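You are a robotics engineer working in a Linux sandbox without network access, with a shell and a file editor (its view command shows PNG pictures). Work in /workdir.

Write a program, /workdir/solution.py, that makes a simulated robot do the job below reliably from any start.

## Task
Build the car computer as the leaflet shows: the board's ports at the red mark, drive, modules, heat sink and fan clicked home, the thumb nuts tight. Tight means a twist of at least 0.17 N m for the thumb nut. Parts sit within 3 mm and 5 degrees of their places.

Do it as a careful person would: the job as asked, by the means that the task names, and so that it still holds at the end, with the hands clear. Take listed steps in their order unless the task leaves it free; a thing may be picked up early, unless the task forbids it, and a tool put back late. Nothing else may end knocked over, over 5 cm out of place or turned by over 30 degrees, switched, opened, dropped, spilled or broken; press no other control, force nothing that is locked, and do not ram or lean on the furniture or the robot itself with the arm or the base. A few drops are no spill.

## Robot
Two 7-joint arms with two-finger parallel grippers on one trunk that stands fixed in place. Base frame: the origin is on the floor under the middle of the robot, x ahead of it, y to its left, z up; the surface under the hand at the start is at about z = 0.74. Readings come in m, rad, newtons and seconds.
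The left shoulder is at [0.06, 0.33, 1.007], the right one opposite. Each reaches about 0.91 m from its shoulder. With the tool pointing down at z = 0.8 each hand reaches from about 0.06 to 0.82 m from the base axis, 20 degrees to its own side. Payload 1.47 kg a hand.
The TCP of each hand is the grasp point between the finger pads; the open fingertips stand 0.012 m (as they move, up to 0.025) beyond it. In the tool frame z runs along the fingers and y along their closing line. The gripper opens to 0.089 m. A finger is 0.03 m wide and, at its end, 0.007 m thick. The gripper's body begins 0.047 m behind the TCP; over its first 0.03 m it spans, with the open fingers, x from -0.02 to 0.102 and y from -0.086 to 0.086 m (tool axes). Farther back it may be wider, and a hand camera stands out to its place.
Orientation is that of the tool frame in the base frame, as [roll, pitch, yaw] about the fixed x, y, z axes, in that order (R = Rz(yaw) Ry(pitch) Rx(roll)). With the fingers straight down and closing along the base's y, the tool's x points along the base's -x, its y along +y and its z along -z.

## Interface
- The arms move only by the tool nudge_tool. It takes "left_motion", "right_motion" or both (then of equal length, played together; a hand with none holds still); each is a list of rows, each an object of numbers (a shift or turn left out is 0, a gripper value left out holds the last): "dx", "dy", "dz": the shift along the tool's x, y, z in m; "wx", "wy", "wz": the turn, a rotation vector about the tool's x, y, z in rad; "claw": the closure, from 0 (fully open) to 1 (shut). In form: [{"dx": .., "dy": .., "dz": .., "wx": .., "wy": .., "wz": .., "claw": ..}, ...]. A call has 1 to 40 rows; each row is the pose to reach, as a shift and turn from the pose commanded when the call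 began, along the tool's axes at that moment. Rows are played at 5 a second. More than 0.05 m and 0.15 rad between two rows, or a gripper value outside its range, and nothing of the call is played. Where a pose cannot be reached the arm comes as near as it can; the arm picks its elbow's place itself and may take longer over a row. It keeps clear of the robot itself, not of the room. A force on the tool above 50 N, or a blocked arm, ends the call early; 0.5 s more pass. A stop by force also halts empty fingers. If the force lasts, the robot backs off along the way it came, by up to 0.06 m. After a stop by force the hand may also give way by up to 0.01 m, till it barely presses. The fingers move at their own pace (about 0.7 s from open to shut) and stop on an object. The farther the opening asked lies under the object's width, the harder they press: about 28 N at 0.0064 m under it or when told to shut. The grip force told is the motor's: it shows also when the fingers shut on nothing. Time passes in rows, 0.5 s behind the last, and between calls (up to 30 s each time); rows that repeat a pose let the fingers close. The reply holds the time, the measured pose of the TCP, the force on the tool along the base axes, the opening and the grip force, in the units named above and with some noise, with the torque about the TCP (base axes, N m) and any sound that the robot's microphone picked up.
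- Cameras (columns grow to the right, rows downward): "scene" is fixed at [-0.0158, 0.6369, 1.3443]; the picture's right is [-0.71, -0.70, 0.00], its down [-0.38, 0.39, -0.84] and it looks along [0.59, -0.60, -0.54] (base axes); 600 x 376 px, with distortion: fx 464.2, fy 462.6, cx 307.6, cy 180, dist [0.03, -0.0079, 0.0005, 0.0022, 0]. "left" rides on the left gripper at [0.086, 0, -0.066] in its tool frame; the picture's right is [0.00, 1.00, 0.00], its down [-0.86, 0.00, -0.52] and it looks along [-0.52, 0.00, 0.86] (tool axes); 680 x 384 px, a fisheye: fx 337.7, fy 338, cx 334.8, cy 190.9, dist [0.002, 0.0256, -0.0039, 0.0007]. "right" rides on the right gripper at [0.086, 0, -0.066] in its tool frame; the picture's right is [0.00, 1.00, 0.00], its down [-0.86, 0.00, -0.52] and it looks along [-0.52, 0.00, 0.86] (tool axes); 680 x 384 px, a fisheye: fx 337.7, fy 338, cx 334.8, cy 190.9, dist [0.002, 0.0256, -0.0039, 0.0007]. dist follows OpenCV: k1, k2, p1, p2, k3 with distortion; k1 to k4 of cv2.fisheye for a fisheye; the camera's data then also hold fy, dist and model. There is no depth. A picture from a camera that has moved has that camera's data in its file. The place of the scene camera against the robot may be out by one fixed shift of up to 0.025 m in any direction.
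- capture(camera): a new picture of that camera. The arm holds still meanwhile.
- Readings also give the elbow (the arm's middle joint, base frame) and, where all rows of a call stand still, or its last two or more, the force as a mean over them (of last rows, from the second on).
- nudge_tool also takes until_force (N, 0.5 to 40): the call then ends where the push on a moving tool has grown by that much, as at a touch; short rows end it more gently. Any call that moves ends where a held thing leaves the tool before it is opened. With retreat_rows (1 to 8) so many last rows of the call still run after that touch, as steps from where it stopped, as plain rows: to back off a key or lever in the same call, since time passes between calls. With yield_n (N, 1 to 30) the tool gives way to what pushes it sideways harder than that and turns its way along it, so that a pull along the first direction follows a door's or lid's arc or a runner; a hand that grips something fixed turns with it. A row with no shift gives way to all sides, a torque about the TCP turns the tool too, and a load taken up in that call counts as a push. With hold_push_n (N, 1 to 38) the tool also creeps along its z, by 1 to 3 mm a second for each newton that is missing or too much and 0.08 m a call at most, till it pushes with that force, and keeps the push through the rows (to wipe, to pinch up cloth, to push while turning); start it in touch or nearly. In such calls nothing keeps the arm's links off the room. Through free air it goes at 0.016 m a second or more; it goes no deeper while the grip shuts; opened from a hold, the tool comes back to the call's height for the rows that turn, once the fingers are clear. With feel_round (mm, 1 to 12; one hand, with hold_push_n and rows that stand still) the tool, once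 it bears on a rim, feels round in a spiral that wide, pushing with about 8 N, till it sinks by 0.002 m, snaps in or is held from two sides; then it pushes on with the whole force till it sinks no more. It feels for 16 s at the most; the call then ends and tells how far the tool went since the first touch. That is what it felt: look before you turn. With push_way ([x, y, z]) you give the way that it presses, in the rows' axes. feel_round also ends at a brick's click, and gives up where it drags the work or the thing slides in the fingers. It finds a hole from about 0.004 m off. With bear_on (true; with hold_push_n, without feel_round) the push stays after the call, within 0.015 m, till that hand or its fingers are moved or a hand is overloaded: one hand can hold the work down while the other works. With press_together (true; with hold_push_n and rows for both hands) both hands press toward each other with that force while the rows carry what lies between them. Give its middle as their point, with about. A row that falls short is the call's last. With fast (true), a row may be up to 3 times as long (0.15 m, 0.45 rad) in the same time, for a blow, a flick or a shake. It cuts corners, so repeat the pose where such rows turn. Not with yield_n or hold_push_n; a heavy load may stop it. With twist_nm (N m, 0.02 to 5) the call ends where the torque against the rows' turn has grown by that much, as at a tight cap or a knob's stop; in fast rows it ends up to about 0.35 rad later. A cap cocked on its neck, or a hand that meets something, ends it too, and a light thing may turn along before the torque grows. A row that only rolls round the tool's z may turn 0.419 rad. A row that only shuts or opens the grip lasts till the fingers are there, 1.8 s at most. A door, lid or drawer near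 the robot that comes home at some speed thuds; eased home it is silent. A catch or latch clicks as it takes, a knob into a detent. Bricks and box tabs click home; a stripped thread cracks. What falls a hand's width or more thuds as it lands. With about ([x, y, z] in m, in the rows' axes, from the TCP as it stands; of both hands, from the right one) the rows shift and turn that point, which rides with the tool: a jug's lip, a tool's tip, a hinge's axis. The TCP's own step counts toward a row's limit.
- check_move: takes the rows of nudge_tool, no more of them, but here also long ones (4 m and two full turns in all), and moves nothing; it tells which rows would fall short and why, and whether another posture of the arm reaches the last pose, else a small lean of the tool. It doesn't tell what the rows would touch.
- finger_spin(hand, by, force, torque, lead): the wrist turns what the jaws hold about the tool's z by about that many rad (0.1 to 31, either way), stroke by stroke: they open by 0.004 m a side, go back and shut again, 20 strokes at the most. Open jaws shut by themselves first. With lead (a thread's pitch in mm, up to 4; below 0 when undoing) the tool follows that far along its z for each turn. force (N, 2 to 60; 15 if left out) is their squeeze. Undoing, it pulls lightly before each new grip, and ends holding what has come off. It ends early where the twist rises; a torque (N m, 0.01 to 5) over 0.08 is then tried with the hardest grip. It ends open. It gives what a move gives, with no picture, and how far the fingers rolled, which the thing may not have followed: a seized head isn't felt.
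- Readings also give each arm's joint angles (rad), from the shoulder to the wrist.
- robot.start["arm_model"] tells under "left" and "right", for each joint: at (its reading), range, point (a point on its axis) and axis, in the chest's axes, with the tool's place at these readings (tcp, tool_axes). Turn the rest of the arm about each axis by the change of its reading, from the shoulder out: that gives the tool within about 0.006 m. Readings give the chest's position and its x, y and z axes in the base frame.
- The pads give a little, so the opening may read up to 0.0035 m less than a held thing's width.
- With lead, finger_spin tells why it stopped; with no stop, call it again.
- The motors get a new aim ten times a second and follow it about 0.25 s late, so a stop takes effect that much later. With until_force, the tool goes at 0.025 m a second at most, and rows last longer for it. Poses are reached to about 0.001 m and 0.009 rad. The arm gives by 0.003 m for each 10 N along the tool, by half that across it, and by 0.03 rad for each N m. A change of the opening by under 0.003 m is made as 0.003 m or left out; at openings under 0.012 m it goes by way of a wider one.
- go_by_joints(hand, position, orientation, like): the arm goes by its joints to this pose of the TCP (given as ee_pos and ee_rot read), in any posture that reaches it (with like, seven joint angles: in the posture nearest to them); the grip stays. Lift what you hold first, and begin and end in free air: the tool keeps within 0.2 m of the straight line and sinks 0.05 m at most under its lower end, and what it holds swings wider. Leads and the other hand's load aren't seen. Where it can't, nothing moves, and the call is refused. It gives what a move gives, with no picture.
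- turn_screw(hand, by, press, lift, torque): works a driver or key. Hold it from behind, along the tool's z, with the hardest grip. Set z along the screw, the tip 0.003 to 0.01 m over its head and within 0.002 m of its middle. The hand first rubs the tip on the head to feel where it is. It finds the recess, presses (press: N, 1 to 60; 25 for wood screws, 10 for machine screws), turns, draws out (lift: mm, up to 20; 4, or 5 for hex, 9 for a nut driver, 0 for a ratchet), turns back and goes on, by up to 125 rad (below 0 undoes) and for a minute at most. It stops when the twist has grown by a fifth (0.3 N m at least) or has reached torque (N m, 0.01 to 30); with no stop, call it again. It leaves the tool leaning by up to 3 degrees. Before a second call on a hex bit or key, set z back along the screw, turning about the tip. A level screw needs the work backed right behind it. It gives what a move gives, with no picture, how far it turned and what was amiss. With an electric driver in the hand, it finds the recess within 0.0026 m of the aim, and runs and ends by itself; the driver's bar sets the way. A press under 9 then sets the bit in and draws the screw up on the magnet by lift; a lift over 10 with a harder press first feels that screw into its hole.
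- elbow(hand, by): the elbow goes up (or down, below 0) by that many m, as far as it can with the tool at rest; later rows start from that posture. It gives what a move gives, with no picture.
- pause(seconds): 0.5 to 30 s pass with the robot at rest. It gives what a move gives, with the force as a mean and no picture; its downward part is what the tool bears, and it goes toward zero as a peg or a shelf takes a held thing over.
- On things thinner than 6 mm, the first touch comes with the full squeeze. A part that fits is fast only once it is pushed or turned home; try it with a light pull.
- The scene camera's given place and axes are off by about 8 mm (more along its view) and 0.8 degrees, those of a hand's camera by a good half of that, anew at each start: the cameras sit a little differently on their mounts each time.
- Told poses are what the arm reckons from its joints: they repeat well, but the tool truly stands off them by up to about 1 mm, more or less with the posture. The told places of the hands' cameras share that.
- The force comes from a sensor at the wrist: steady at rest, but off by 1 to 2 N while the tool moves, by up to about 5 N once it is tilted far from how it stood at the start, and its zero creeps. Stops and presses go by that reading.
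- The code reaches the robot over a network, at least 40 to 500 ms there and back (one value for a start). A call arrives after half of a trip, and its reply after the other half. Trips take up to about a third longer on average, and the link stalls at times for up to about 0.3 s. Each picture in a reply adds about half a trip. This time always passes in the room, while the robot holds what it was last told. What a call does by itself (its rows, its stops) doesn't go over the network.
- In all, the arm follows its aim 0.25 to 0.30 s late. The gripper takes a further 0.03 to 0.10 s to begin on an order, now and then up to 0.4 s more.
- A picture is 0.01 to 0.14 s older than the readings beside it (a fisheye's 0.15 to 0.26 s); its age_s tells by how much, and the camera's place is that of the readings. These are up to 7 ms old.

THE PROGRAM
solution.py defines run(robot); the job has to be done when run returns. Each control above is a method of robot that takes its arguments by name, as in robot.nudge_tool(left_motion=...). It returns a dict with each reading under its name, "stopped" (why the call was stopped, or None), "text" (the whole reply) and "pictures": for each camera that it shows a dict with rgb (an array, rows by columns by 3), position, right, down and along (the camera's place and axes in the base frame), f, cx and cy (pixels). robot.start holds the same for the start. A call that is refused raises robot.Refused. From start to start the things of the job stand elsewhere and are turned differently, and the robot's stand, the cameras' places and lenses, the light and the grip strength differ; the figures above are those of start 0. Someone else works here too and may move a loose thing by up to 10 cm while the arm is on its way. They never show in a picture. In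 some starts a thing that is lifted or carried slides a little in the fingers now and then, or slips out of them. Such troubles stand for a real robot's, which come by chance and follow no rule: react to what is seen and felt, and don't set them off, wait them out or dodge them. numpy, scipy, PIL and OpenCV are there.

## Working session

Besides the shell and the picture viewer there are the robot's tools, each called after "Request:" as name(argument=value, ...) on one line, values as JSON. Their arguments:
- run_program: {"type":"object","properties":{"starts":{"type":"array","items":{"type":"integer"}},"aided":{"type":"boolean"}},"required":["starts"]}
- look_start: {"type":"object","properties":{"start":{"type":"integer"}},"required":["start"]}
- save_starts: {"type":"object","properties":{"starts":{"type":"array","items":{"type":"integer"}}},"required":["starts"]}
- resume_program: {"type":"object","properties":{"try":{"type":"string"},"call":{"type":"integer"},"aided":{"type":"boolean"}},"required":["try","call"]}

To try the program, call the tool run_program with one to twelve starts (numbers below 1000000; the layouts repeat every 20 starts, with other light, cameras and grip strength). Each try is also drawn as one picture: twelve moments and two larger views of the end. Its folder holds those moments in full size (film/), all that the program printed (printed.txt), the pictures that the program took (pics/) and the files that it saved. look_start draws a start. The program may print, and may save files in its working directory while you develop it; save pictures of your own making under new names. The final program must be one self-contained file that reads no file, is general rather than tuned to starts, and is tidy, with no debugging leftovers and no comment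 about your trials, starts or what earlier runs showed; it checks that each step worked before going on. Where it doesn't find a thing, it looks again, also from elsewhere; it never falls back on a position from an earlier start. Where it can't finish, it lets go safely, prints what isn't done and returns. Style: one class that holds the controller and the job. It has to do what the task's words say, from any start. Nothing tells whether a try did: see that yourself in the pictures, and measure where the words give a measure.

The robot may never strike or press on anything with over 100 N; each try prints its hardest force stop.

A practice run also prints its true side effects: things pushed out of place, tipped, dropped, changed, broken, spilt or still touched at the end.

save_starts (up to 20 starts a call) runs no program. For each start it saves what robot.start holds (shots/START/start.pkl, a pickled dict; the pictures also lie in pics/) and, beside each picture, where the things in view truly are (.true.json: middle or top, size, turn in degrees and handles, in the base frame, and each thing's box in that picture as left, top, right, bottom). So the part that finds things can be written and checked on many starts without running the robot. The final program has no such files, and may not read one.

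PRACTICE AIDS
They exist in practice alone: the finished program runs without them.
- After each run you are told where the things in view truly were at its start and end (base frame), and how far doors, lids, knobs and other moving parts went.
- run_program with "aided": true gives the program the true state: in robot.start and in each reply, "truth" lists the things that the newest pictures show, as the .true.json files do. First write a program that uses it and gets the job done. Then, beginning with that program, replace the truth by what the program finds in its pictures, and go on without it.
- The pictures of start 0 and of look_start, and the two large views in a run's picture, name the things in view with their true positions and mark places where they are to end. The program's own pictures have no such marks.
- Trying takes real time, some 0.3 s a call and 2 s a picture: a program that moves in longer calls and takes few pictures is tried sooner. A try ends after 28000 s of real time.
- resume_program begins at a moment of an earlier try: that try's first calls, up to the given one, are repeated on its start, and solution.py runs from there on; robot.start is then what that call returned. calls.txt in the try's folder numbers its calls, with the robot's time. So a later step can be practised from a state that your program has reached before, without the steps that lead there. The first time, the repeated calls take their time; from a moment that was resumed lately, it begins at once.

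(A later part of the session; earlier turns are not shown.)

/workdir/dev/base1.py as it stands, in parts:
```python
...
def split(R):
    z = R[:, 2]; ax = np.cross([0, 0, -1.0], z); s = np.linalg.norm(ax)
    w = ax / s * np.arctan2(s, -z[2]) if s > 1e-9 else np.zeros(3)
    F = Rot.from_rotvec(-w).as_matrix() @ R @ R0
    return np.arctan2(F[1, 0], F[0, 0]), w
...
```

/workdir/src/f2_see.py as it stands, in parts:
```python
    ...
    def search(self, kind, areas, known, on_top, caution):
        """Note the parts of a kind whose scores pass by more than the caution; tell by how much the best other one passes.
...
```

Request:
run_program(starts=[160,162,163,165,167,169,170,171,174,175,178,179])

```text
start 160: the program ran to its end; ended at 1824 s after 766 calls; force stops 0; side effects: none; picture: runs/029_start160/film.png
truly, at the start (base frame, m): computer chassis middle [0.633, 0.064, 0.784], turned 172.0 degrees; main board middle [0.662, 0.381, 0.766], turned 155.0 degrees; clear cover middle [0.658, -0.142, 0.768], turned 108.0 degrees; red spacer middle [0.53, -0.097, 0.769], turned -90.0 degrees; red spacer middle [0.535, -0.171, 0.769], turned -104.0 degrees; red spacer middle [0.53, -0.201, 0.769], turned -90.0 degrees; red spacer middle [0.398, -0.31, 0.761], turned -142.0 degrees; disk drive middle [0.525, 0.433, 0.753], turned 118.0 degrees; heat sink middle [0.494, 0.34, 0.757], turned -92.0 degrees; cooling fan middle [0.491, 0.26, 0.754], turned -92.0 degrees; memory module middle [0.641, 0.269, 0.763], turned -92.0 degrees; power module middle [0.564, 0.267, 0.764], turned -92.0 degrees; thumb nut middle [0.472, -0.097, 0.755], turned -90.0 degrees; thumb nut middle [0.472, -0.149, 0.755], turned -90.0 degrees; thumb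 nut middle [0.45, -0.211, 0.755], turned -146.0 degrees; thumb nut middle [0.517, -0.309, 0.747], turned -94.0 degrees
truly, at the end (base frame, m): computer chassis middle [0.633, 0.064, 0.784], turned 172.0 degrees; main board middle [0.632, 0.065, 0.778], turned 172.0 degrees; clear cover middle [0.633, 0.064, 0.824], turned 172.0 degrees; red spacer middle [0.695, 0.102, 0.792], turned -51.0 degrees; red spacer middle [0.682, 0.011, 0.792], turned -50.0 degrees; red spacer middle [0.584, 0.117, 0.792], turned -105.0 degrees; red spacer middle [0.572, 0.026, 0.792], turned -109.0 degrees; heat sink middle [0.65, 0.059, 0.782], turned 172.0 degrees; cooling fan middle [0.65, 0.059, 0.794], turned -98.0 degrees; memory module middle [0.597, 0.069, 0.786], turned 172.0 degrees; power module middle [0.643, 0.107, 0.787], turned -7.0 degrees; thumb nut middle [0.695, 0.102, 0.824], turned -74.0 degrees; thumb nut middle [0.682, 0.01, 0.824], turned 171.0 degrees; thumb nut middle [0.584, 0.117, 0.824], turned -146.0 degrees; large parts board middle [0.569, 0.347, 0.748], turned -92.0 degrees; spacer board middle [0.57, -0.175, 0.748], turned -90.0 degrees
Trouble: the board has slipped out of the fingers
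The computer is built.

start 162: the program ran to its end; ended at 1616 s after 707 calls; force stops 0; side effects: none; picture: runs/029_start162/film.png
truly, at the start (base frame, m): computer chassis middle [0.451, 0.075, 0.784], turned 99.0 degrees; main board middle [0.61, 0.385, 0.762], turned 109.0 degrees; clear cover middle [0.536, -0.114, 0.765], turned -170.0 degrees; red spacer middle [0.43, -0.097, 0.769], turned -90.0 degrees; red spacer middle [0.43, -0.149, 0.769], turned -90.0 degrees; red spacer middle [0.43, -0.201, 0.769], turned -90.0 degrees; red spacer middle [0.509, -0.231, 0.769], turned -52.0 degrees; disk drive middle [0.43, 0.452, 0.753], turned -112.0 degrees; heat sink middle [0.455, 0.321, 0.757], turned -104.0 degrees; cooling fan middle [0.415, 0.243, 0.754], turned -87.0 degrees; memory module middle [0.564, 0.266, 0.763], turned -87.0 degrees; power module middle [0.487, 0.257, 0.764], turned -87.0 degrees; thumb nut middle [0.372, -0.097, 0.755], turned -90.0 degrees; thumb nut middle [0.346, -0.144, 0.755], turned 17.0 degrees; thumb nut middle [0.372, -0.201, 0.755], turned -90.0 degrees; thumb nut middle [0.299, -0.212, 0.747], turned -32.0 degrees
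truly, at the end (base frame, m): computer chassis middle [0.452, 0.075, 0.784], turned 99.0 degrees; main board middle [0.451, 0.075, 0.778], turned 98.0 degrees; clear cover middle [0.453, 0.074, 0.824], turned -82.0 degrees; red spacer middle [0.505, 0.026, 0.792], turned -98.0 degrees; red spacer middle [0.415, 0.013, 0.792], turned -66.0 degrees; red spacer middle [0.489, 0.137, 0.792], turned -70.0 degrees; red spacer middle [0.398, 0.124, 0.792], turned 38.0 degrees; heat sink middle [0.451, 0.057, 0.782], turned -81.0 degrees; cooling fan middle [0.451, 0.057, 0.794], turned -81.0 degrees; memory module middle [0.446, 0.111, 0.786], turned -82.0 degrees; power module middle [0.495, 0.077, 0.787], turned -81.0 degrees; thumb nut middle [0.505, 0.026, 0.824], turned -114.0 degrees; thumb nut middle [0.414, 0.012, 0.824], turned 4.0 degrees; thumb nut middle [0.489, 0.137, 0.824], turned -60.0 degrees; thumb nut middle [0.398, 0.123, 0.824], turned -10.0 degrees; large parts board middle [0.485, 0.337, 0.748], turned -87.0 degrees
The computer is built.

start 163: the program ran to its end; ended at 1792 s after 815 calls; force stops 0; side effects: none; picture: runs/029_start163/film.png
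truly, at the start (base frame, m): computer chassis middle [0.65, 0.045, 0.784], turned 9.0 degrees; main board middle [0.732, 0.382, 0.766], turned -83.0 degrees; clear cover middle [0.709, -0.133, 0.767], turned -3.0 degrees; red spacer middle [0.581, -0.104, 0.769], turned -90.0 degrees; red spacer middle [0.581, -0.156, 0.769], turned -90.0 degrees; red spacer middle [0.57, -0.196, 0.769], turned 146.0 degrees; red spacer middle [0.473, -0.187, 0.761], turned -100.0 degrees; disk drive middle [0.555, 0.457, 0.753], turned 149.0 degrees; heat sink middle [0.555, 0.328, 0.757], turned -84.0 degrees; cooling fan middle [0.563, 0.249, 0.754], turned -84.0 degrees; memory module middle [0.71, 0.278, 0.763], turned -84.0 degrees; power module middle [0.608, 0.31, 0.753], turned -108.0 degrees; thumb nut middle [0.521, -0.09, 0.755], turned 25.0 degrees; thumb nut middle [0.523, -0.156, 0.755], turned -90.0 degrees; thumb nut middle [0.541, -0.26, 0.755], turned -104.0 degrees; thumb nut middle [0.448, -0.298, 0.747], turned 115.0 degrees
truly, at the end (base frame, m): computer chassis middle [0.651, 0.046, 0.784], turned 9.0 degrees; main board middle [0.65, 0.047, 0.778], turned 9.0 degrees; clear cover middle [0.651, 0.046, 0.824], turned 9.0 degrees; red spacer middle [0.604, -0.008, 0.792], turned -70.0 degrees; red spacer middle [0.588, 0.082, 0.792], turned -73.0 degrees; red spacer middle [0.714, 0.01, 0.792], turned 144.0 degrees; red spacer middle [0.698, 0.101, 0.792], turned -30.0 degrees; heat sink middle [0.632, 0.047, 0.782], turned -171.0 degrees; cooling fan middle [0.632, 0.047, 0.794], turned -81.0 degrees; memory module middle [0.685, 0.053, 0.786], turned -171.0 degrees; power module middle [0.652, 0.003, 0.787], turned -171.0 degrees; thumb nut middle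 [0.603, -0.008, 0.824], turned 11.0 degrees; thumb nut middle [0.588, 0.083, 0.824], turned -91.0 degrees; thumb nut middle [0.713, 0.01, 0.824], turned -82.0 degrees; thumb nut middle [0.698, 0.101, 0.824], turned 120.0 degrees
The computer is built.

start 165: the program ran to its end; ended at 1862 s after 879 calls; force stops 0; side effects: none; picture: runs/029_start165/film.png
truly, at the start (base frame, m): computer chassis middle [0.532, 0.073, 0.784], turned 78.0 degrees; main board middle [0.633, 0.391, 0.766], turned -94.0 degrees; clear cover middle [0.662, -0.154, 0.768], turned 85.0 degrees; red spacer middle [0.516, -0.076, 0.769], turned 127.0 degrees; red spacer middle [0.568, -0.155, 0.769], turned 28.0 degrees; red spacer middle [0.53, -0.201, 0.769], turned -90.0 degrees; red spacer middle [0.554, -0.238, 0.769], turned -165.0 degrees; disk drive middle [0.501, 0.437, 0.753], turned -94.0 degrees; heat sink middle [0.494, 0.34, 0.757], turned -94.0 degrees; cooling fan middle [0.489, 0.26, 0.754], turned -94.0 degrees; memory module middle [0.64, 0.265, 0.763], turned -94.0 degrees; power module middle [0.563, 0.265, 0.764], turned -94.0 degrees; thumb nut middle [0.445, -0.068, 0.755], turned 118.0 degrees; thumb nut middle [0.472, -0.149, 0.755], turned -90.0 degrees; thumb nut middle [0.386, -0.225, 0.747], turned 64.0 degrees; thumb nut middle [0.408, -0.307, 0.747], turned -62.0 degrees
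truly, at the end (base frame, m): computer chassis middle [0.531, 0.072, 0.784], turned 78.0 degrees; main board middle [0.53, 0.073, 0.778], turned 78.0 degrees; clear cover middle [0.531, 0.072, 0.824], turned 79.0 degrees; red spacer middle [0.565, 0.009, 0.792], turned 140.0 degrees; red spacer middle [0.475, 0.027, 0.792], turned 69.0 degrees; red spacer middle [0.588, 0.118, 0.792], turned -66.0 degrees; red spacer middle [0.497, 0.137, 0.792], turned -88.0 degrees; heat sink middle [0.524, 0.056, 0.782], turned -102.0 degrees; cooling fan middle [0.524, 0.056, 0.794], turned -102.0 degrees; memory module middle [0.538, 0.108, 0.786], turned -102.0 degrees; power module middle [0.573, 0.059, 0.787], turned -102.0 degrees; thumb nut middle [0.565, 0.008, 0.824], turned 96.0 degrees; thumb nut middle [0.475, 0.027, 0.824], turned -82.0 degrees; thumb nut middle [0.587, 0.118, 0.824], turned 55.0 degrees; thumb nut middle [0.497, 0.136, 0.824], turned -50.0 degrees; large parts board middle [0.57, 0.345, 0.748], turned -94.0 degrees
Trouble: the drive has slipped out of the fingers
Trouble: stopped (left hand): the held thing left the tool; the commanded pose is now the measured one
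Trouble: the board has slipped out of the fingers
Trouble: the sink has been moved
Trouble: the spacer has slipped out of the fingers
The computer is built.

start 167: the program ran to its end; ended at 1952 s after 808 calls; force stops 0; side effects: none; picture: runs/029_start167/film.png
truly, at the start (base frame, m): computer chassis middle [0.498, 0.073, 0.784], turned -8.0 degrees; main board middle [0.657, 0.419, 0.763], turned 130.0 degrees; clear cover middle [0.586, -0.164, 0.768], turned -84.0 degrees; red spacer middle [0.518, -0.039, 0.746], turned -171.0 degrees; red spacer middle [0.501, -0.178, 0.769], turned 89.0 degrees; red spacer middle [0.463, -0.042, 0.746], turned -173.0 degrees; red spacer middle [0.601, -0.294, 0.746], turned -173.0 degrees; disk drive middle [0.458, 0.421, 0.753], turned -90.0 degrees; heat sink middle [0.458, 0.323, 0.757], turned -90.0 degrees; cooling fan middle [0.459, 0.243, 0.754], turned -90.0 degrees; memory module middle [0.609, 0.259, 0.763], turned -90.0 degrees; power module middle [0.532, 0.254, 0.764], turned -90.0 degrees; thumb nut middle [0.415, -0.105, 0.755], turned -84.0 degrees; thumb nut middle [0.421, -0.157, 0.755], turned -84.0 degrees; thumb nut middle [0.427, -0.208, 0.755], turned -84.0 degrees; thumb nut middle [0.352, -0.235, 0.747], turned 93.0 degrees
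truly, at the end (base frame, m): computer chassis middle [0.498, 0.073, 0.784], turned -8.0 degrees; main board middle [0.497, 0.073, 0.778], turned -8.0 degrees; clear cover middle [0.498, 0.073, 0.824], turned 172.0 degrees; red spacer middle [0.448, 0.126, 0.792], turned -106.0 degrees; red spacer middle [0.436, 0.035, 0.792], turned 119.0 degrees; red spacer middle [0.547, 0.02, 0.792], turned 134.0 degrees; red spacer middle [0.56, 0.111, 0.792], turned -29.0 degrees; heat sink middle [0.48, 0.078, 0.782], turned 172.0 degrees; cooling fan middle [0.48, 0.078, 0.794], turned -98.0 degrees; memory module middle [0.533, 0.068, 0.786], turned 172.0 degrees; power module middle [0.486, 0.03, 0.787], turned -8.0 degrees; thumb nut middle [0.436, 0.035, 0.824], turned -103.0 degrees; thumb nut middle [0.449, 0.126, 0.824], turned -81.0 degrees; thumb nut middle [0.547, 0.019, 0.824], turned -108.0 degrees; thumb nut middle [0.56, 0.111, 0.824], turned 99.0 degrees; large parts board middle [0.533, 0.334, 0.748], turned -90.0 degrees
The computer is built.

start 169: the program ran to its end; ended at 1862 s after 852 calls; force stops 0; side effects: none; picture: runs/029_start169/film.png
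truly, at the start (base frame, m): computer chassis middle [0.634, -0.033, 0.784], turned -84.0 degrees; main board middle [0.74, 0.276, 0.766], turned -76.0 degrees; clear cover middle [0.697, -0.243, 0.768], turned -121.0 degrees; red spacer middle [0.586, -0.176, 0.769], turned -126.0 degrees; red spacer middle [0.577, -0.229, 0.769], turned 132.0 degrees; red spacer middle [0.584, -0.3, 0.769], turned -92.0 degrees; red spacer middle [0.579, -0.413, 0.746], turned 178.0 degrees; disk drive middle [0.561, 0.332, 0.753], turned -93.0 degrees; heat sink middle [0.556, 0.234, 0.757], turned -93.0 degrees; cooling fan middle [0.552, 0.154, 0.754], turned -93.0 degrees; memory module middle [0.702, 0.161, 0.763], turned -93.0 degrees; power module middle [0.625, 0.16, 0.764], turned -93.0 degrees; thumb nut middle [0.51, -0.175, 0.755], turned -173.0 degrees; thumb nut middle [0.505, -0.278, 0.755], turned -2.0 degrees; thumb nut middle [0.437, -0.289, 0.747], turned -49.0 degrees; thumb nut middle [0.457, -0.359, 0.747], turned -149.0 degrees
truly, at the end (base frame, m): computer chassis middle [0.629, -0.028, 0.784], turned -82.0 degrees; main board middle [0.628, -0.028, 0.778], turned -82.0 degrees; clear cover middle [0.63, -0.028, 0.824], turned -82.0 degrees; red spacer middle [0.576, 0.021, 0.792], turned -118.0 degrees; red spacer middle [0.668, 0.033, 0.792], turned 152.0 degrees; red spacer middle [0.591, -0.09, 0.792], turned -47.0 degrees; red spacer middle [0.683, -0.077, 0.792], turned -172.0 degrees; heat sink middle [0.629, -0.009, 0.782], turned -82.0 degrees; cooling fan middle [0.629, -0.009, 0.794], turned -82.0 degrees; memory module middle [0.633, -0.063, 0.786], turned -82.0 degrees; power module middle [0.584, -0.029, 0.787], turned -83.0 degrees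; thumb nut middle [0.576, 0.021, 0.824], turned -169.0 degrees; thumb nut middle [0.667, 0.033, 0.824], turned 11.0 degrees; thumb nut middle [0.591, -0.09, 0.824], turned -13.0 degrees; thumb nut middle [0.682, -0.078, 0.824], turned -135.0 degrees; spacer board middle [0.625, -0.275, 0.748], turned -92.0 degrees
Trouble: the memory has slipped out of the fingers
Trouble: the fan has been moved
The computer is built.

start 170: the program ran to its end; ended at 1961 s after 924 calls; force stops 0; side effects: none; picture: runs/029_start170/film.png
truly, at the start (base frame, m): computer chassis middle [0.482, 0.092, 0.784], turned -169.0 degrees; main board middle [0.622, 0.419, 0.768], turned -114.0 degrees; clear cover middle [0.607, -0.098, 0.764], turned -6.0 degrees; red spacer middle [0.464, -0.042, 0.746], turned 3.0 degrees; red spacer middle [0.479, -0.125, 0.769], turned -42.0 degrees; red spacer middle [0.483, -0.199, 0.769], turned -88.0 degrees; red spacer middle [0.463, -0.277, 0.769], turned 58.0 degrees; disk drive middle [0.475, 0.423, 0.753], turned -40.0 degrees; heat sink middle [0.45, 0.34, 0.757], turned -90.0 degrees; cooling fan middle [0.473, 0.262, 0.754], turned -144.0 degrees; memory module middle [0.6, 0.275, 0.763], turned -90.0 degrees; power module middle [0.523, 0.27, 0.764], turned -90.0 degrees; thumb nut middle [0.38, -0.077, 0.751], turned -115.0 degrees; thumb nut middle [0.423, -0.149, 0.755], turned -88.0 degrees; thumb nut middle [0.385, -0.208, 0.75], turned -14.0 degrees; thumb nut middle [0.345, -0.266, 0.747], turned -97.0 degrees
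truly, at the end (base frame, m): computer chassis middle [0.481, 0.093, 0.784], turned -169.0 degrees; main board middle [0.48, 0.093, 0.778], turned -169.0 degrees; clear cover middle [0.481, 0.092, 0.824], turned 11.0 degrees; red spacer middle [0.435, 0.037, 0.792], turned 38.0 degrees; red spacer middle [0.528, 0.148, 0.792], turned 3.0 degrees; red spacer middle [0.545, 0.058, 0.792], turned -69.0 degrees; red spacer middle [0.418, 0.128, 0.792], turned 104.0 degrees; heat sink middle [0.498, 0.094, 0.782], turned -169.0 degrees; cooling fan middle [0.498, 0.094, 0.794], turned -79.0 degrees; memory module middle [0.445, 0.087, 0.786], turned -169.0 degrees; power module middle [0.477, 0.138, 0.787], turned 10.0 degrees; thumb nut middle [0.417, 0.128, 0.824], turned -119.0 degrees; thumb nut middle [0.527, 0.148, 0.824], turned -63.0 degrees; thumb nut middle [0.434, 0.037, 0.824], turned 31.0 degrees; thumb nut middle [0.544, 0.058, 0.824], turned -94.0 degrees; large parts board middle [0.525, 0.35, 0.748], turned -90.0 degrees
Trouble: the drive has slipped out of the fingers
Trouble: the drive has slipped out of the fingers
Trouble: the spacer has slipped out of the fingers
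The computer is built.

start 171: the program ran to its end; ended at 1711 s after 712 calls; force stops 0; side effects: none; picture: runs/029_start171/film.png
truly, at the start (base frame, m): computer chassis middle [0.535, 0.065, 0.784], turned 110.0 degrees; main board middle [0.573, 0.373, 0.767], turned -91.0 degrees; clear cover middle [0.532, -0.144, 0.768], turned -167.0 degrees; red spacer middle [0.431, -0.098, 0.769], turned -90.0 degrees; red spacer middle [0.431, -0.15, 0.769], turned -90.0 degrees; red spacer middle [0.418, -0.181, 0.769], turned -143.0 degrees; red spacer middle [0.309, -0.231, 0.761], turned 74.0 degrees; disk drive middle [0.446, 0.442, 0.753], turned -111.0 degrees; heat sink middle [0.395, 0.325, 0.757], turned -90.0 degrees; cooling fan middle [0.395, 0.245, 0.754], turned -90.0 degrees; memory module middle [0.545, 0.26, 0.763], turned -90.0 degrees; power module middle [0.468, 0.255, 0.764], turned -90.0 degrees; thumb nut middle [0.372, -0.077, 0.755], turned 157.0 degrees; thumb nut middle [0.373, -0.15, 0.755], turned -90.0 degrees; thumb nut middle [0.422, -0.227, 0.755], turned 148.0 degrees; thumb nut middle [0.292, -0.288, 0.747], turned -43.0 degrees
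truly, at the end (base frame, m): computer chassis middle [0.535, 0.064, 0.784], turned 110.0 degrees; main board middle [0.534, 0.065, 0.778], turned 110.0 degrees; clear cover middle [0.534, 0.064, 0.824], turned -71.0 degrees; red spacer middle [0.598, 0.027, 0.792], turned -89.0 degrees; red spacer middle [0.511, -0.004, 0.792], turned -97.0 degrees; red spacer middle [0.473, 0.101, 0.792], turned 30.0 degrees; heat sink middle [0.537, 0.047, 0.782], turned -70.0 degrees; cooling fan middle [0.537, 0.047, 0.794], turned -160.0 degrees; memory module middle [0.522, 0.099, 0.786], turned -71.0 degrees; power module middle [0.577, 0.075, 0.787], turned -70.0 degrees; thumb nut middle [0.597, 0.027, 0.824], turned 123.0 degrees; thumb nut middle [0.51, -0.004, 0.824], turned -102.0 degrees; thumb nut middle [0.473, 0.102, 0.824], turned -22.0 degrees; large parts board middle [0.47, 0.335, 0.748], turned -90.0 degrees; spacer board middle [0.471, -0.176, 0.748], turned -90.0 degrees
The computer is built.

start 174: the program ran to its end; ended at 1954 s after 844 calls; force stops 0; side effects: none; picture: runs/029_start174/film.png
truly, at the start (base frame, m): computer chassis middle [0.652, 0.019, 0.784], turned -95.0 degrees; main board middle [0.718, 0.372, 0.766], turned 144.0 degrees; clear cover middle [0.697, -0.188, 0.768], turned -10.0 degrees; red spacer middle [0.569, -0.088, 0.746], turned -16.0 degrees; red spacer middle [0.58, -0.199, 0.769], turned -90.0 degrees; red spacer middle [0.57, -0.232, 0.769], turned 29.0 degrees; red spacer middle [0.46, -0.314, 0.746], turned -77.0 degrees; disk drive middle [0.545, 0.373, 0.753], turned -90.0 degrees; heat sink middle [0.545, 0.275, 0.757], turned -90.0 degrees; cooling fan middle [0.545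, 0.195, 0.754], turned -90.0 degrees; memory module middle [0.695, 0.21, 0.763], turned -90.0 degrees; power module middle [0.625, 0.255, 0.753], turned -18.0 degrees; thumb nut middle [0.481, -0.129, 0.75], turned 161.0 degrees; thumb nut middle [0.522, -0.199, 0.755], turned -90.0 degrees; thumb nut middle [0.546, -0.28, 0.755], turned -178.0 degrees; thumb nut middle [0.446, -0.275, 0.747], turned -97.0 degrees
truly, at the end (base frame, m): computer chassis middle [0.652, 0.018, 0.784], turned -96.0 degrees; main board middle [0.652, 0.018, 0.778], turned -95.0 degrees; clear cover middle [0.652, 0.019, 0.824], turned 85.0 degrees; red spacer middle [0.601, -0.033, 0.792], turned 16.0 degrees; red spacer middle [0.612, 0.079, 0.792], turned -100.0 degrees; red spacer middle [0.703, 0.07, 0.792], turned 78.0 degrees; red spacer middle [0.693, -0.042, 0.792], turned 7.0 degrees; heat sink middle [0.656, 0.036, 0.782], turned -95.0 degrees; cooling fan middle [0.656, 0.036, 0.794], turned -95.0 degrees; memory module middle [0.648, -0.018, 0.786], turned -95.0 degrees; power module middle [0.608, 0.027, 0.787], turned 84.0 degrees; thumb nut middle [0.703, 0.069, 0.824], turned 171.0 degrees; thumb nut middle [0.612, 0.078, 0.824], turned -123.0 degrees; thumb nut middle [0.601, -0.033, 0.824], turned 171.0 degrees; thumb nut middle [0.693, -0.042, 0.824], turned -111.0 degrees; spacer board middle [0.62, -0.225, 0.748], turned -90.0 degrees
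The computer is built.

start 175: the program ran to its end; ended at 1823 s after 740 calls; force stops 0; side effects: none; picture: runs/029_start175/film.png
truly, at the start (base frame, m): computer chassis middle [0.475, -0.038, 0.784], turned -161.0 degrees; main board middle [0.63, 0.288, 0.764], turned -1.0 degrees; clear cover middle [0.585, -0.275, 0.768], turned -90.0 degrees; red spacer middle [0.48, -0.197, 0.769], turned -90.0 degrees; red spacer middle [0.541, -0.173, 0.769], turned -146.0 degrees; red spacer middle [0.495, -0.252, 0.769], turned 18.0 degrees; red spacer middle [0.574, -0.406, 0.761], turned -39.0 degrees; disk drive middle [0.48, 0.316, 0.753], turned 7.0 degrees; heat sink middle [0.439, 0.232, 0.757], turned -89.0 degrees; cooling fan middle [0.457, 0.155, 0.754], turned 171.0 degrees; memory module middle [0.591, 0.171, 0.763], turned -89.0 degrees; power module middle [0.536, 0.206, 0.753], turned 118.0 degrees; thumb nut middle [0.414, -0.173, 0.755], turned -2.0 degrees; thumb nut middle [0.381, -0.22, 0.749], turned -2.0 degrees; thumb nut middle [0.343, -0.31, 0.747], turned 128.0 degrees; thumb nut middle [0.395, -0.356, 0.755], turned 52.0 degrees
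truly, at the end (base frame, m): computer chassis middle [0.475, -0.039, 0.784], turned -162.0 degrees; main board middle [0.474, -0.038, 0.778], turned -162.0 degrees; clear cover middle [0.476, -0.038, 0.824], turned -162.0 degrees; red spacer middle [0.543, -0.065, 0.792], turned -66.0 degrees; red spacer middle [0.514, 0.023, 0.792], turned -124.0 degrees; red spacer middle [0.408, -0.012, 0.792], turned 23.0 degrees; red spacer middle [0.436, -0.1, 0.792], turned 2.0 degrees; heat sink middle [0.492, -0.036, 0.782], turned -162.0 degrees; cooling fan middle [0.492, -0.036, 0.794], turned 109.0 degrees; memory module middle [0.44, -0.05, 0.786], turned -162.0 degrees; power module middle [0.465, 0.005, 0.787], turned -161.0 degrees; thumb nut middle [0.514, 0.022, 0.824], turned 12.0 degrees; thumb nut middle [0.408, -0.013, 0.824], turned -33.0 degrees; thumb nut middle [0.543, -0.065, 0.824], turned 156.0 degrees; thumb nut middle [0.437, -0.1, 0.824], turned 79.0 degrees; spacer board middle [0.52, -0.275, 0.748], turned -90.0 degrees
The computer is built.

start 178: the program ran to its end; ended at 1921 s after 822 calls; force stops 0; side effects: none; picture: runs/029_start178/film.png
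truly, at the start (base frame, m): computer chassis middle [0.6, 0.082, 0.784], turned -83.0 degrees; main board middle [0.615, 0.447, 0.764], turned -8.0 degrees; clear cover middle [0.594, -0.127, 0.767], turned -7.0 degrees; red spacer middle [0.483, -0.071, 0.769], turned -173.0 degrees; red spacer middle [0.463, -0.108, 0.769], turned -148.0 degrees; red spacer middle [0.487, -0.162, 0.769], turned 66.0 degrees; red spacer middle [0.371, -0.258, 0.761], turned 11.0 degrees; disk drive middle [0.464, 0.427, 0.753], turned -178.0 degrees; heat sink middle [0.442, 0.333, 0.757], turned -89.0 degrees; cooling fan middle [0.443, 0.253, 0.754], turned -89.0 degrees; memory module middle [0.593, 0.27, 0.763], turned -89.0 degrees; power module middle [0.516, 0.264, 0.764], turned -89.0 degrees; thumb nut middle [0.422, -0.097, 0.755], turned -90.0 degrees; thumb nut middle [0.422, -0.149, 0.755], turned -90.0 degrees; thumb nut middle [0.493, -0.24, 0.755], turned 28.0 degrees; thumb nut middle [0.355, -0.305, 0.747], turned -115.0 degrees
truly, at the end (base frame, m): computer chassis middle [0.599, 0.082, 0.784], turned -83.0 degrees; main board middle [0.598, 0.083, 0.778], turned -83.0 degrees; clear cover middle [0.599, 0.082, 0.824], turned -83.0 degrees; red spacer middle [0.547, 0.132, 0.792], turned -153.0 degrees; red spacer middle [0.638, 0.143, 0.792], turned -123.0 degrees; red spacer middle [0.56, 0.021, 0.792], turned 81.0 degrees; red spacer middle [0.652, 0.032, 0.792], turned -37.0 degrees; heat sink middle [0.599, 0.101, 0.782], turned -83.0 degrees; cooling fan middle [0.599, 0.101, 0.794], turned -83.0 degrees; memory module middle [0.603, 0.047, 0.786], turned -84.0 degrees; power module middle [0.554, 0.082, 0.787], turned -83.0 degrees; thumb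 nut middle [0.547, 0.132, 0.824], turned -102.0 degrees; thumb nut middle [0.638, 0.143, 0.824], turned -88.0 degrees; thumb nut middle [0.56, 0.021, 0.824], turned 10.0 degrees; thumb nut middle [0.652, 0.032, 0.824], turned 174.0 degrees; large parts board middle [0.517, 0.344, 0.748], turned -89.0 degrees
Trouble: the fan has been moved
Trouble: the cover has slipped out of the fingers
Trouble: stopped (right hand): the held thing left the tool; the commanded pose is now the measured one
The computer is built.

start 179: the program ran to its end; ended at 2278 s after 919 calls; force stops 0; side effects: none; picture: runs/029_start179/film.png
truly, at the start (base frame, m): computer chassis middle [0.492, 0.052, 0.784], turned -92.0 degrees; main board middle [0.566, 0.426, 0.766], turned 38.0 degrees; clear cover middle [0.53, -0.183, 0.768], turned -93.0 degrees; red spacer middle [0.454, -0.077, 0.769], turned 13.0 degrees; red spacer middle [0.407, -0.11, 0.769], turned -67.0 degrees; red spacer middle [0.448, -0.146, 0.769], turned 47.0 degrees; red spacer middle [0.287, -0.226, 0.761], turned 130.0 degrees; disk drive middle [0.415, 0.424, 0.753], turned 103.0 degrees; heat sink middle [0.386, 0.308, 0.757], turned 97.0 degrees; cooling fan middle [0.395, 0.245, 0.754], turned -90.0 degrees; memory module middle [0.545, 0.26, 0.763], turned -90.0 degrees; power module middle [0.468, 0.255, 0.764], turned -90.0 degrees; thumb nut middle [0.371, -0.097, 0.755], turned -93.0 degrees; thumb nut middle [0.368, -0.149, 0.755], turned -93.0 degrees; thumb nut middle [0.384, -0.196, 0.755], turned -93.0 degrees; thumb nut middle [0.347, -0.291, 0.751], turned 170.0 degrees
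truly, at the end (base frame, m): computer chassis middle [0.491, 0.052, 0.784], turned -93.0 degrees; main board middle [0.49, 0.053, 0.778], turned -93.0 degrees; clear cover middle [0.491, 0.053, 0.824], turned 87.0 degrees; red spacer middle [0.448, 0.11, 0.792], turned 28.0 degrees; red spacer middle [0.54, 0.106, 0.792], turned -76.0 degrees; red spacer middle [0.442, -0.001, 0.792], turned 51.0 degrees; red spacer middle [0.534, -0.006, 0.792], turned 171.0 degrees; heat sink middle [0.494, 0.071, 0.782], turned 87.0 degrees; cooling fan middle [0.494, 0.071, 0.794], turned -93.0 degrees; memory module middle [0.488, 0.017, 0.786], turned -93.0 degrees; power module middle [0.446, 0.061, 0.787], turned -94.0 degrees; thumb nut middle [0.448, 0.111, 0.824], turned -102.0 degrees; thumb nut middle [0.54, 0.106, 0.824], turned -158.0 degrees; thumb nut middle [0.442, -0.001, 0.824], turned -123.0 degrees; thumb nut middle [0.534, -0.006, 0.824], turned -119.0 degrees; large parts board middle [0.47, 0.335, 0.748], turned -90.0 degrees
Trouble: the memory has slipped out of the fingers
Trouble: the cover has slipped out of the fingers
The computer is built.
```

View /workdir/runs/029_start160/film.png

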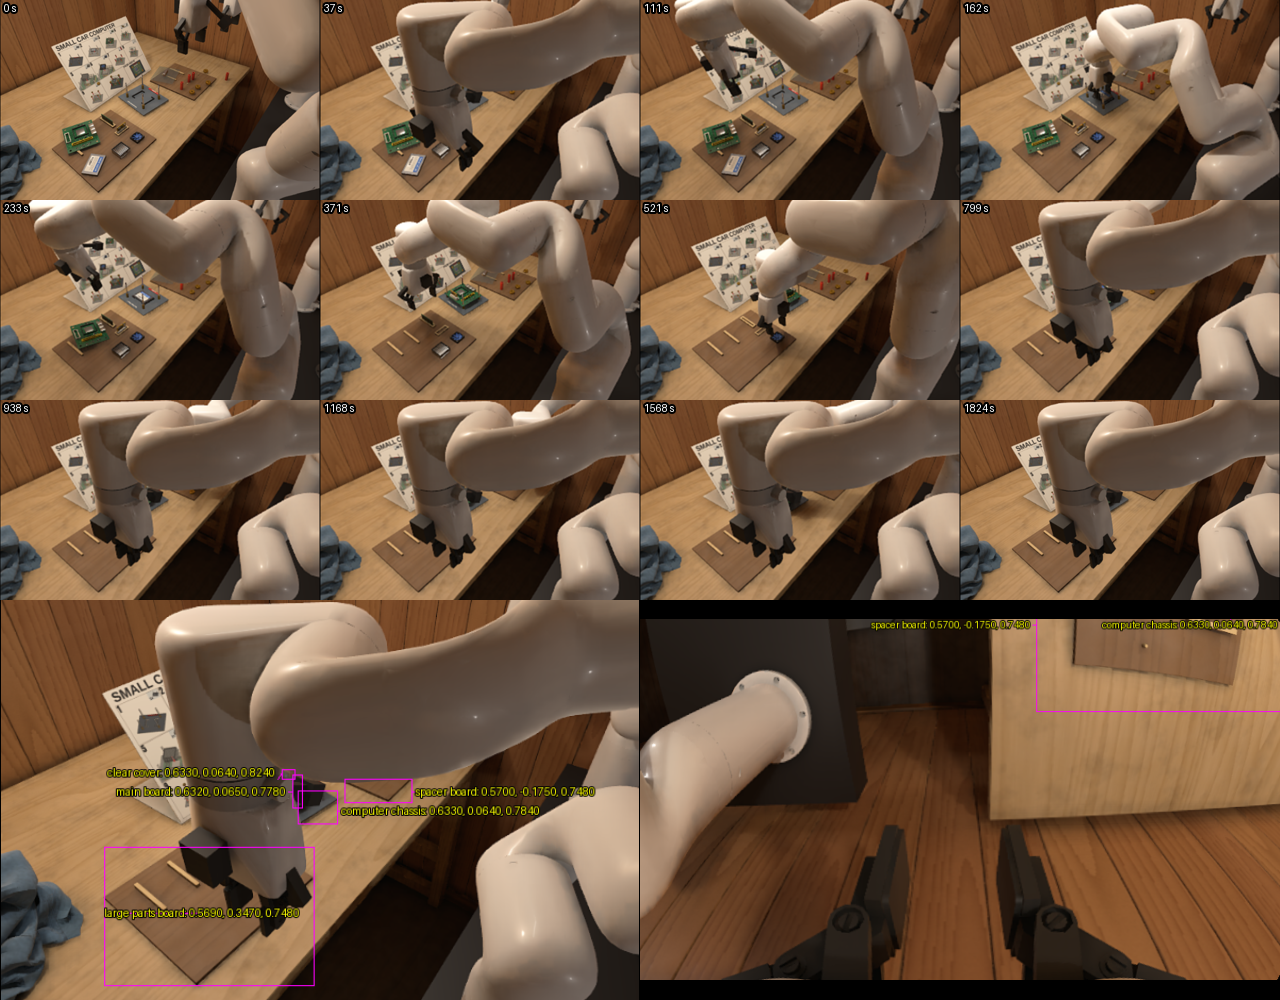

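View /workdir/runs/029_start171/film.png

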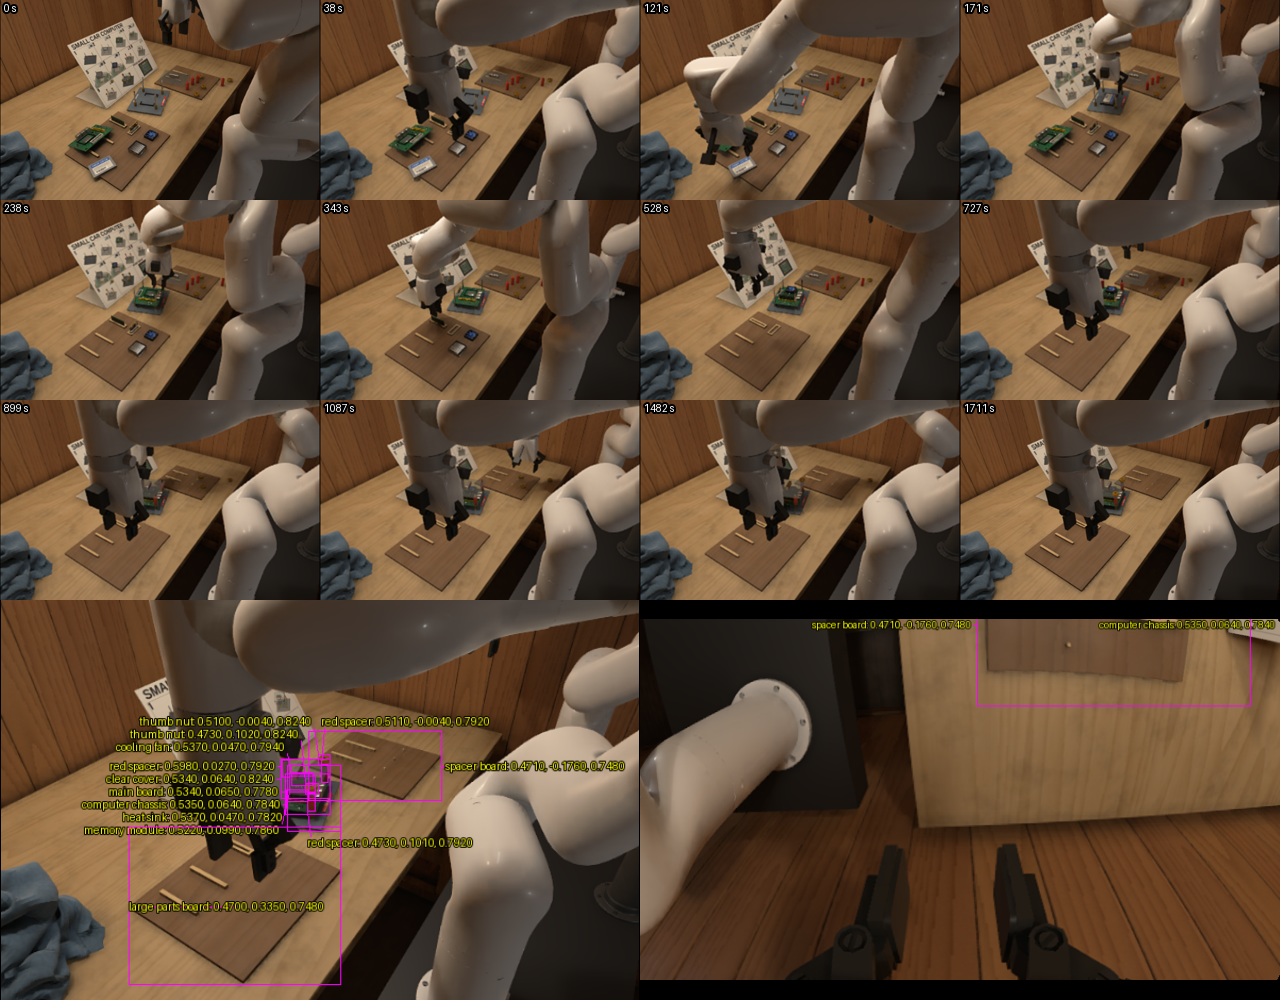

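```bash
cd /workdir; ls runs/029_start160 runs/029_start160/film | head -40; ls runs/029_start160/pics | tail -12; tail -5 runs/029_start160/calls.txt | cut -c1-300; cat dev/cl.sh; cat dev/clk.py
```

```text
runs/029_start160:
calls.txt
film
film.png
pics
printed.txt
solution.py

runs/029_start160/film:
00_0s.png
01_37s.png
02_111s.png
03_162s.png
04_233s.png
05_371s.png
06_521s.png
07_799s.png
08_938s.png
09_1168s.png
10_1568s.png
11_1824s.png
784_right.json
784_right.png
789_right.json
789_right.png
796_right.json
796_right.png
809_right.json
809_right.png
812_right.json
812_right.png
824_right.json
824_right.png
762 1818.9 s nudge_tool
763 1819.8 s nudge_tool
764 1820.0 s capture
765 1822.1 s go_by_joints
766 1824.1 s go_by_joints
# cl.sh run t0 t1 regex width : log window without the 'stops so far' noise
awk -v a=$2 -v b=$3 '{t=substr($0,2,4)+0; if(t>=a&&t<=b)print}' runs/$1/dev.txt | sed -E 's/( \| )?stops so far: [0-9]+, the hardest at [0-9]+ N//' | grep -vE '! [0-9]+ (nudge_tool|go_by_joints|finger_spin) *$' | grep -E "$4|TROUBLE|SKIP|CRASH" | cut -c1-${5:-150}
import glob,re,sys,collections
C=collections.Counter()
for d in sorted(sum((glob.glob(f'runs/{r}_start*') for r in sys.argv[1:]),[])):
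    try: L=open(d+'/dev.txt').read().split('\n')
    except: continue
    cur=None; seq=[]
    def flush():
        if cur and cur[0] in('drive','power','memory','sink','fan'):
            k=' '.join(seq); C[cur[0],k]+=1
            if 'snap' not in k or 'pop' in k: print(d,cur,k)
    for l in L:
        m=re.search(r'===== (\w+) try (\d)',l)
        if m: flush(); cur=(m[1],m[2],l[:6]); seq=[]; continue
        m=re.search(r'heard: ([\w, ]+)',l)
        if m: seq.append('<'+m[1].strip()+'>')
        m=re.search(r'\]\s+(down|feel|push \d+)',l)
        if m: seq.append(m[1].replace('ush ',''))
        if 'TROUBLE' in l: seq.append('T')
        if '] put' in l: seq.append('put')
    flush()
for k,v in sorted(C.items()): print(v,k)
```

```bash
cd /workdir && python3 - <<'E'
import glob,cv2,numpy as np,re
tiles=[]
for s in [160,162,163,165,167,169,170,171,174,175,178,179]:
    fs=sorted(glob.glob(f'runs/029_start{s}/pics/*.png'),key=lambda f:int(re.search(r'/(\d+)_\w+\.png',f)[1]))
    f=fs[-1]; im=cv2.imread(f)
    im=im[:, 140:540][0:300]
    im=cv2.resize(im,None,fx=1.15,fy=1.15,interpolation=cv2.INTER_CUBIC)
    cv2.putText(im,f'{s} {f.split("/")[-1]}',(5,18),0,.55,(0,255,255),2)
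    tiles.append(im)
rows=[np.hstack(tiles[i:i+4]) for i in range(0,12,4)]
cv2.imwrite('pics/end029.png',np.vstack(rows))
E
grep -v "nudge_tool$\|capture$\|go_by_joints$" runs/029_start160/calls.txt | tail -40 | cut -c1-200
```

```text
619 1048.3 s finger_spin
620 1109.3 s finger_spin
621 1142.5 s finger_spin
666 1276.3 s finger_spin
667 1336.7 s finger_spin
668 1371.9 s finger_spin
716 1507.4 s finger_spin
717 1567.8 s finger_spin
718 1601.2 s finger_spin
759 1722.8 s finger_spin
760 1782.9 s finger_spin
761 1817.3 s finger_spin
```

View /workdir/pics/end029.png

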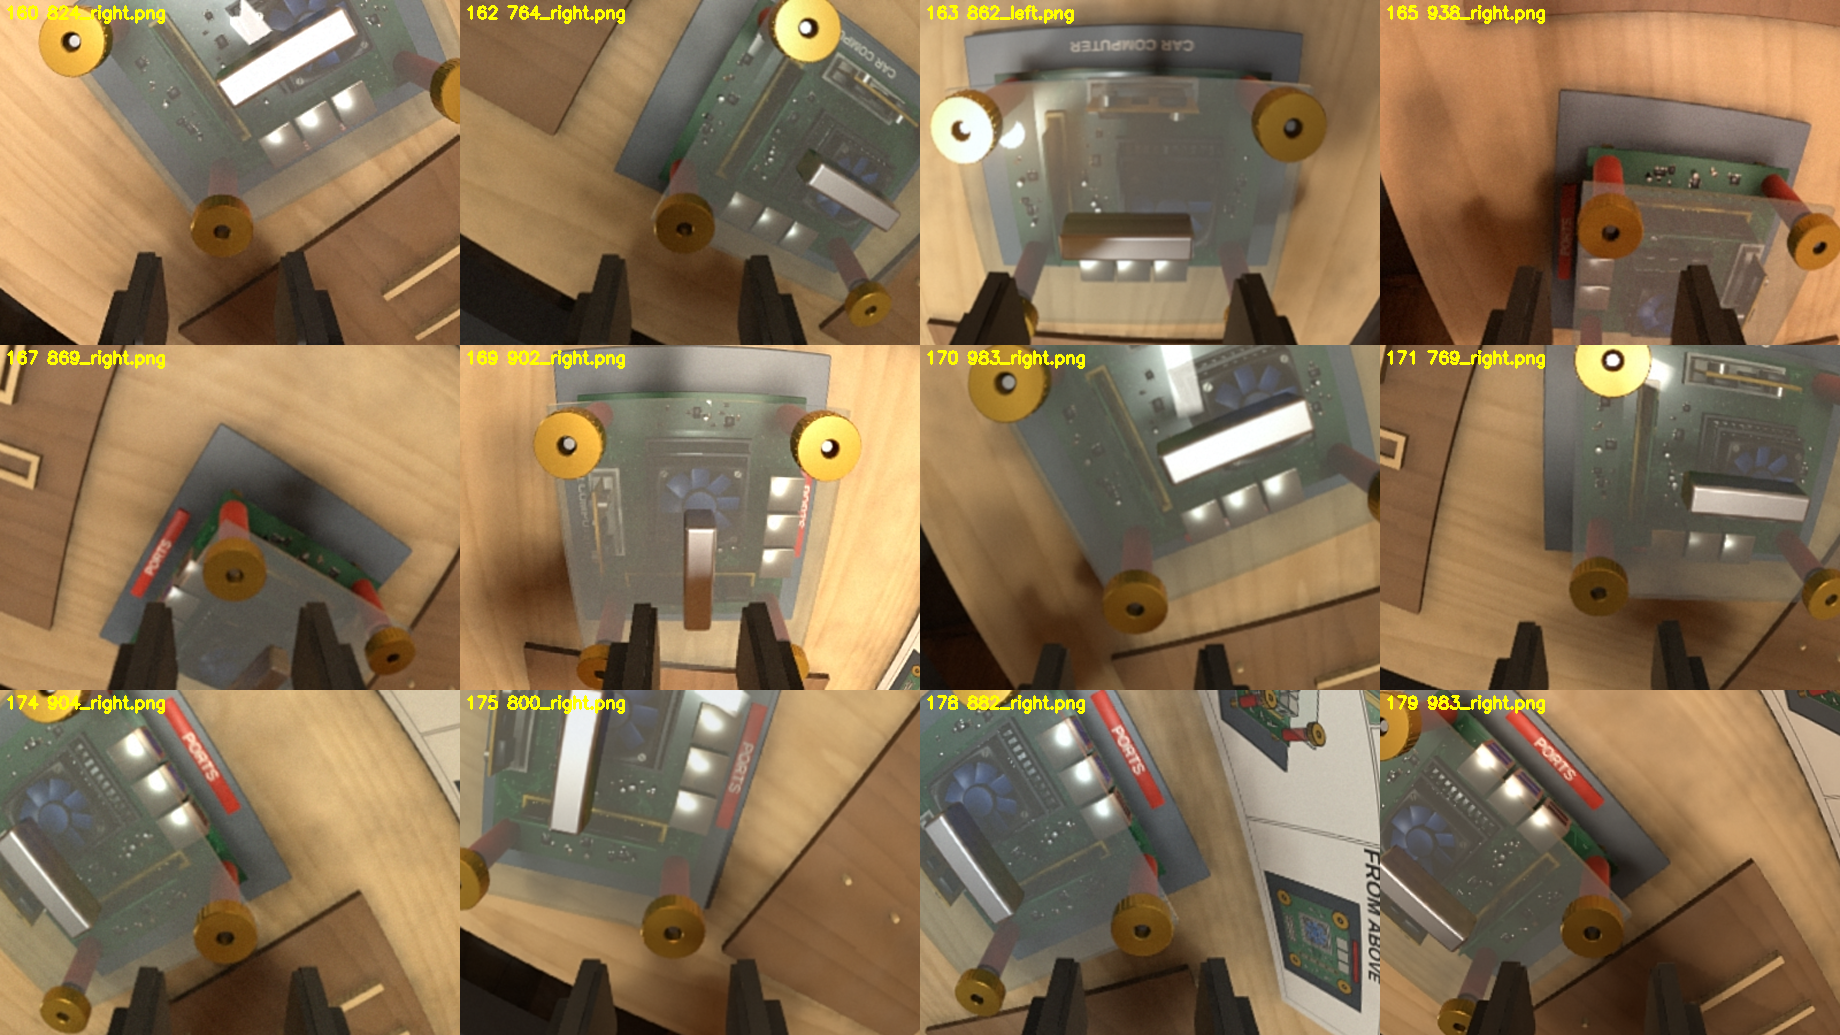

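```bash
cd /workdir && python3 - <<'E'
import glob,cv2,numpy as np,re,json
tiles=[]
rods={160:[(0.695,0.102),(0.682,0.010),(0.584,0.117),(0.572,0.026)],171:[(0.597,0.027),(0.510,-0.004),(0.473,0.102),(0.560,0.133)]}
for s in [160,171]:
    fs=sorted(glob.glob(f'runs/029_start{s}/pics/*.png'),key=lambda f:int(re.search(r'/(\d+)_\w+\.png',f)[1]))
    for f in [fs[-4],fs[-3],fs[-1]]:
        im=cv2.imread(f); j=json.load(open(f[:-4]+'.json'))
        for i,r in enumerate(rods[s]):
            d=np.array([*r,.829])-j['position']; v=np.array([d@j['right'],d@j['down'],d@j['along']])
            th=np.arctan2(np.hypot(*v[:2]),v[2]); u=v[:2]/np.hypot(*v[:2])*th*j['f']+[j['cx'],j['cy']]
            cv2.putText(im,str(i+1),(int(u[0])+28,int(u[1])),0,.8,(255,0,255),2)
        cv2.putText(im,f'{s} {f.split("/")[-1]}',(5,18),0,.55,(0,255,255),2)
        tiles.append(im)
cv2.imwrite('pics/end029b.png',np.vstack([np.hstack(tiles[:3]),np.hstack(tiles[3:])]))
E
grep -n "finger_spin" -B12 -A25 solution.py | sed -n 1,90p
```

```text
1630-            elif self.feed(hand, base, seat, entered if load.kind == "nut" else 0.002) < entered:
1631-                return
1632-            rise = max(rim - self.off_seat(load, base, seat)[2], 0) + 0.008
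1633-            self.move(hand, shift(z=rise) @ self.tool(hand), 0.005, yield_n=2)
1634-        self.put_aside(hand)
1635-        raise RuntimeError(f"the {load.kind} does not go in")
1636-
1637-    def tighten(self, hand):
1638-        """Spin the nut down and leave it; tell whether it has become tight."""
1639-        nut = self.held(hand)
1640-        self.push(hand, 3)
1641-        self.put(nut, self.place_of(nut), None)
1642:        spins = (self.call("finger_spin", hand=hand, by=31, lead=1.0, torque=NUT_TORQUE) for _ in range(4))
1643-        stopped = next(filter(None, spins), "")
1644-        self.move(hand, shift(z=HOVER) @ self.tool(hand), 0.015)
1645-        return "torque" in stopped
1646-
1647-    def is_down(self, hand, thing, base, seat):
1648-        """Look whether a part that the hand has left on the posts has come down to its seat."""
1649-        view, home = self.shoot(hand), self.place_of(base) @ seat
1650-        blockers = [(other.shape, self.place_of(other)) for other in self.mounted() if other.kind != "cover"]
1651-        heights = np.arange(0, max(self.off_seat(thing, base, seat)[2], 0) + 0.006, 0.004)
1652-        spread = [0.0005, 0.0005, 0.004, 0.02, 0.02, 0.02]
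1653-        result = max((fit(thing.shape, home @ shift(z=height), [view], spread, (5, 3, 2, 2), blockers)
1654-                      for height in heights), key=lambda result: result.match)
1655-        if result.match < 0.35:
1656-            raise RuntimeError(f"the {thing.kind} has not stayed on its post")
1657-        thing.at = result.pose
1658-        return self.off_seat(thing, base, seat)[2] < (0.006 if thing.kind == "spacer" else 0.0035)
1659-
1660-    # ------------------------------------------------------------ the job
1661-
1662-    def candidates(self, kind):
1663-        """The loose parts of a kind, those near the chassis first; the table is searched if none is known."""
1664-        right, left, middle = (self.middle_of(thing) for thing in (*self.mats, self.chassis))
1665-        likely = [right, middle, left] if kind in ("spacer", "cover", "nut") else [left, middle, right]
1666-        for point in likely + [left + [0, 0.27, 0], right + [0.1, -0.1, 0], left + [0.15, 0.1, 0]]:
1667-            if not self.loose([kind]):
```

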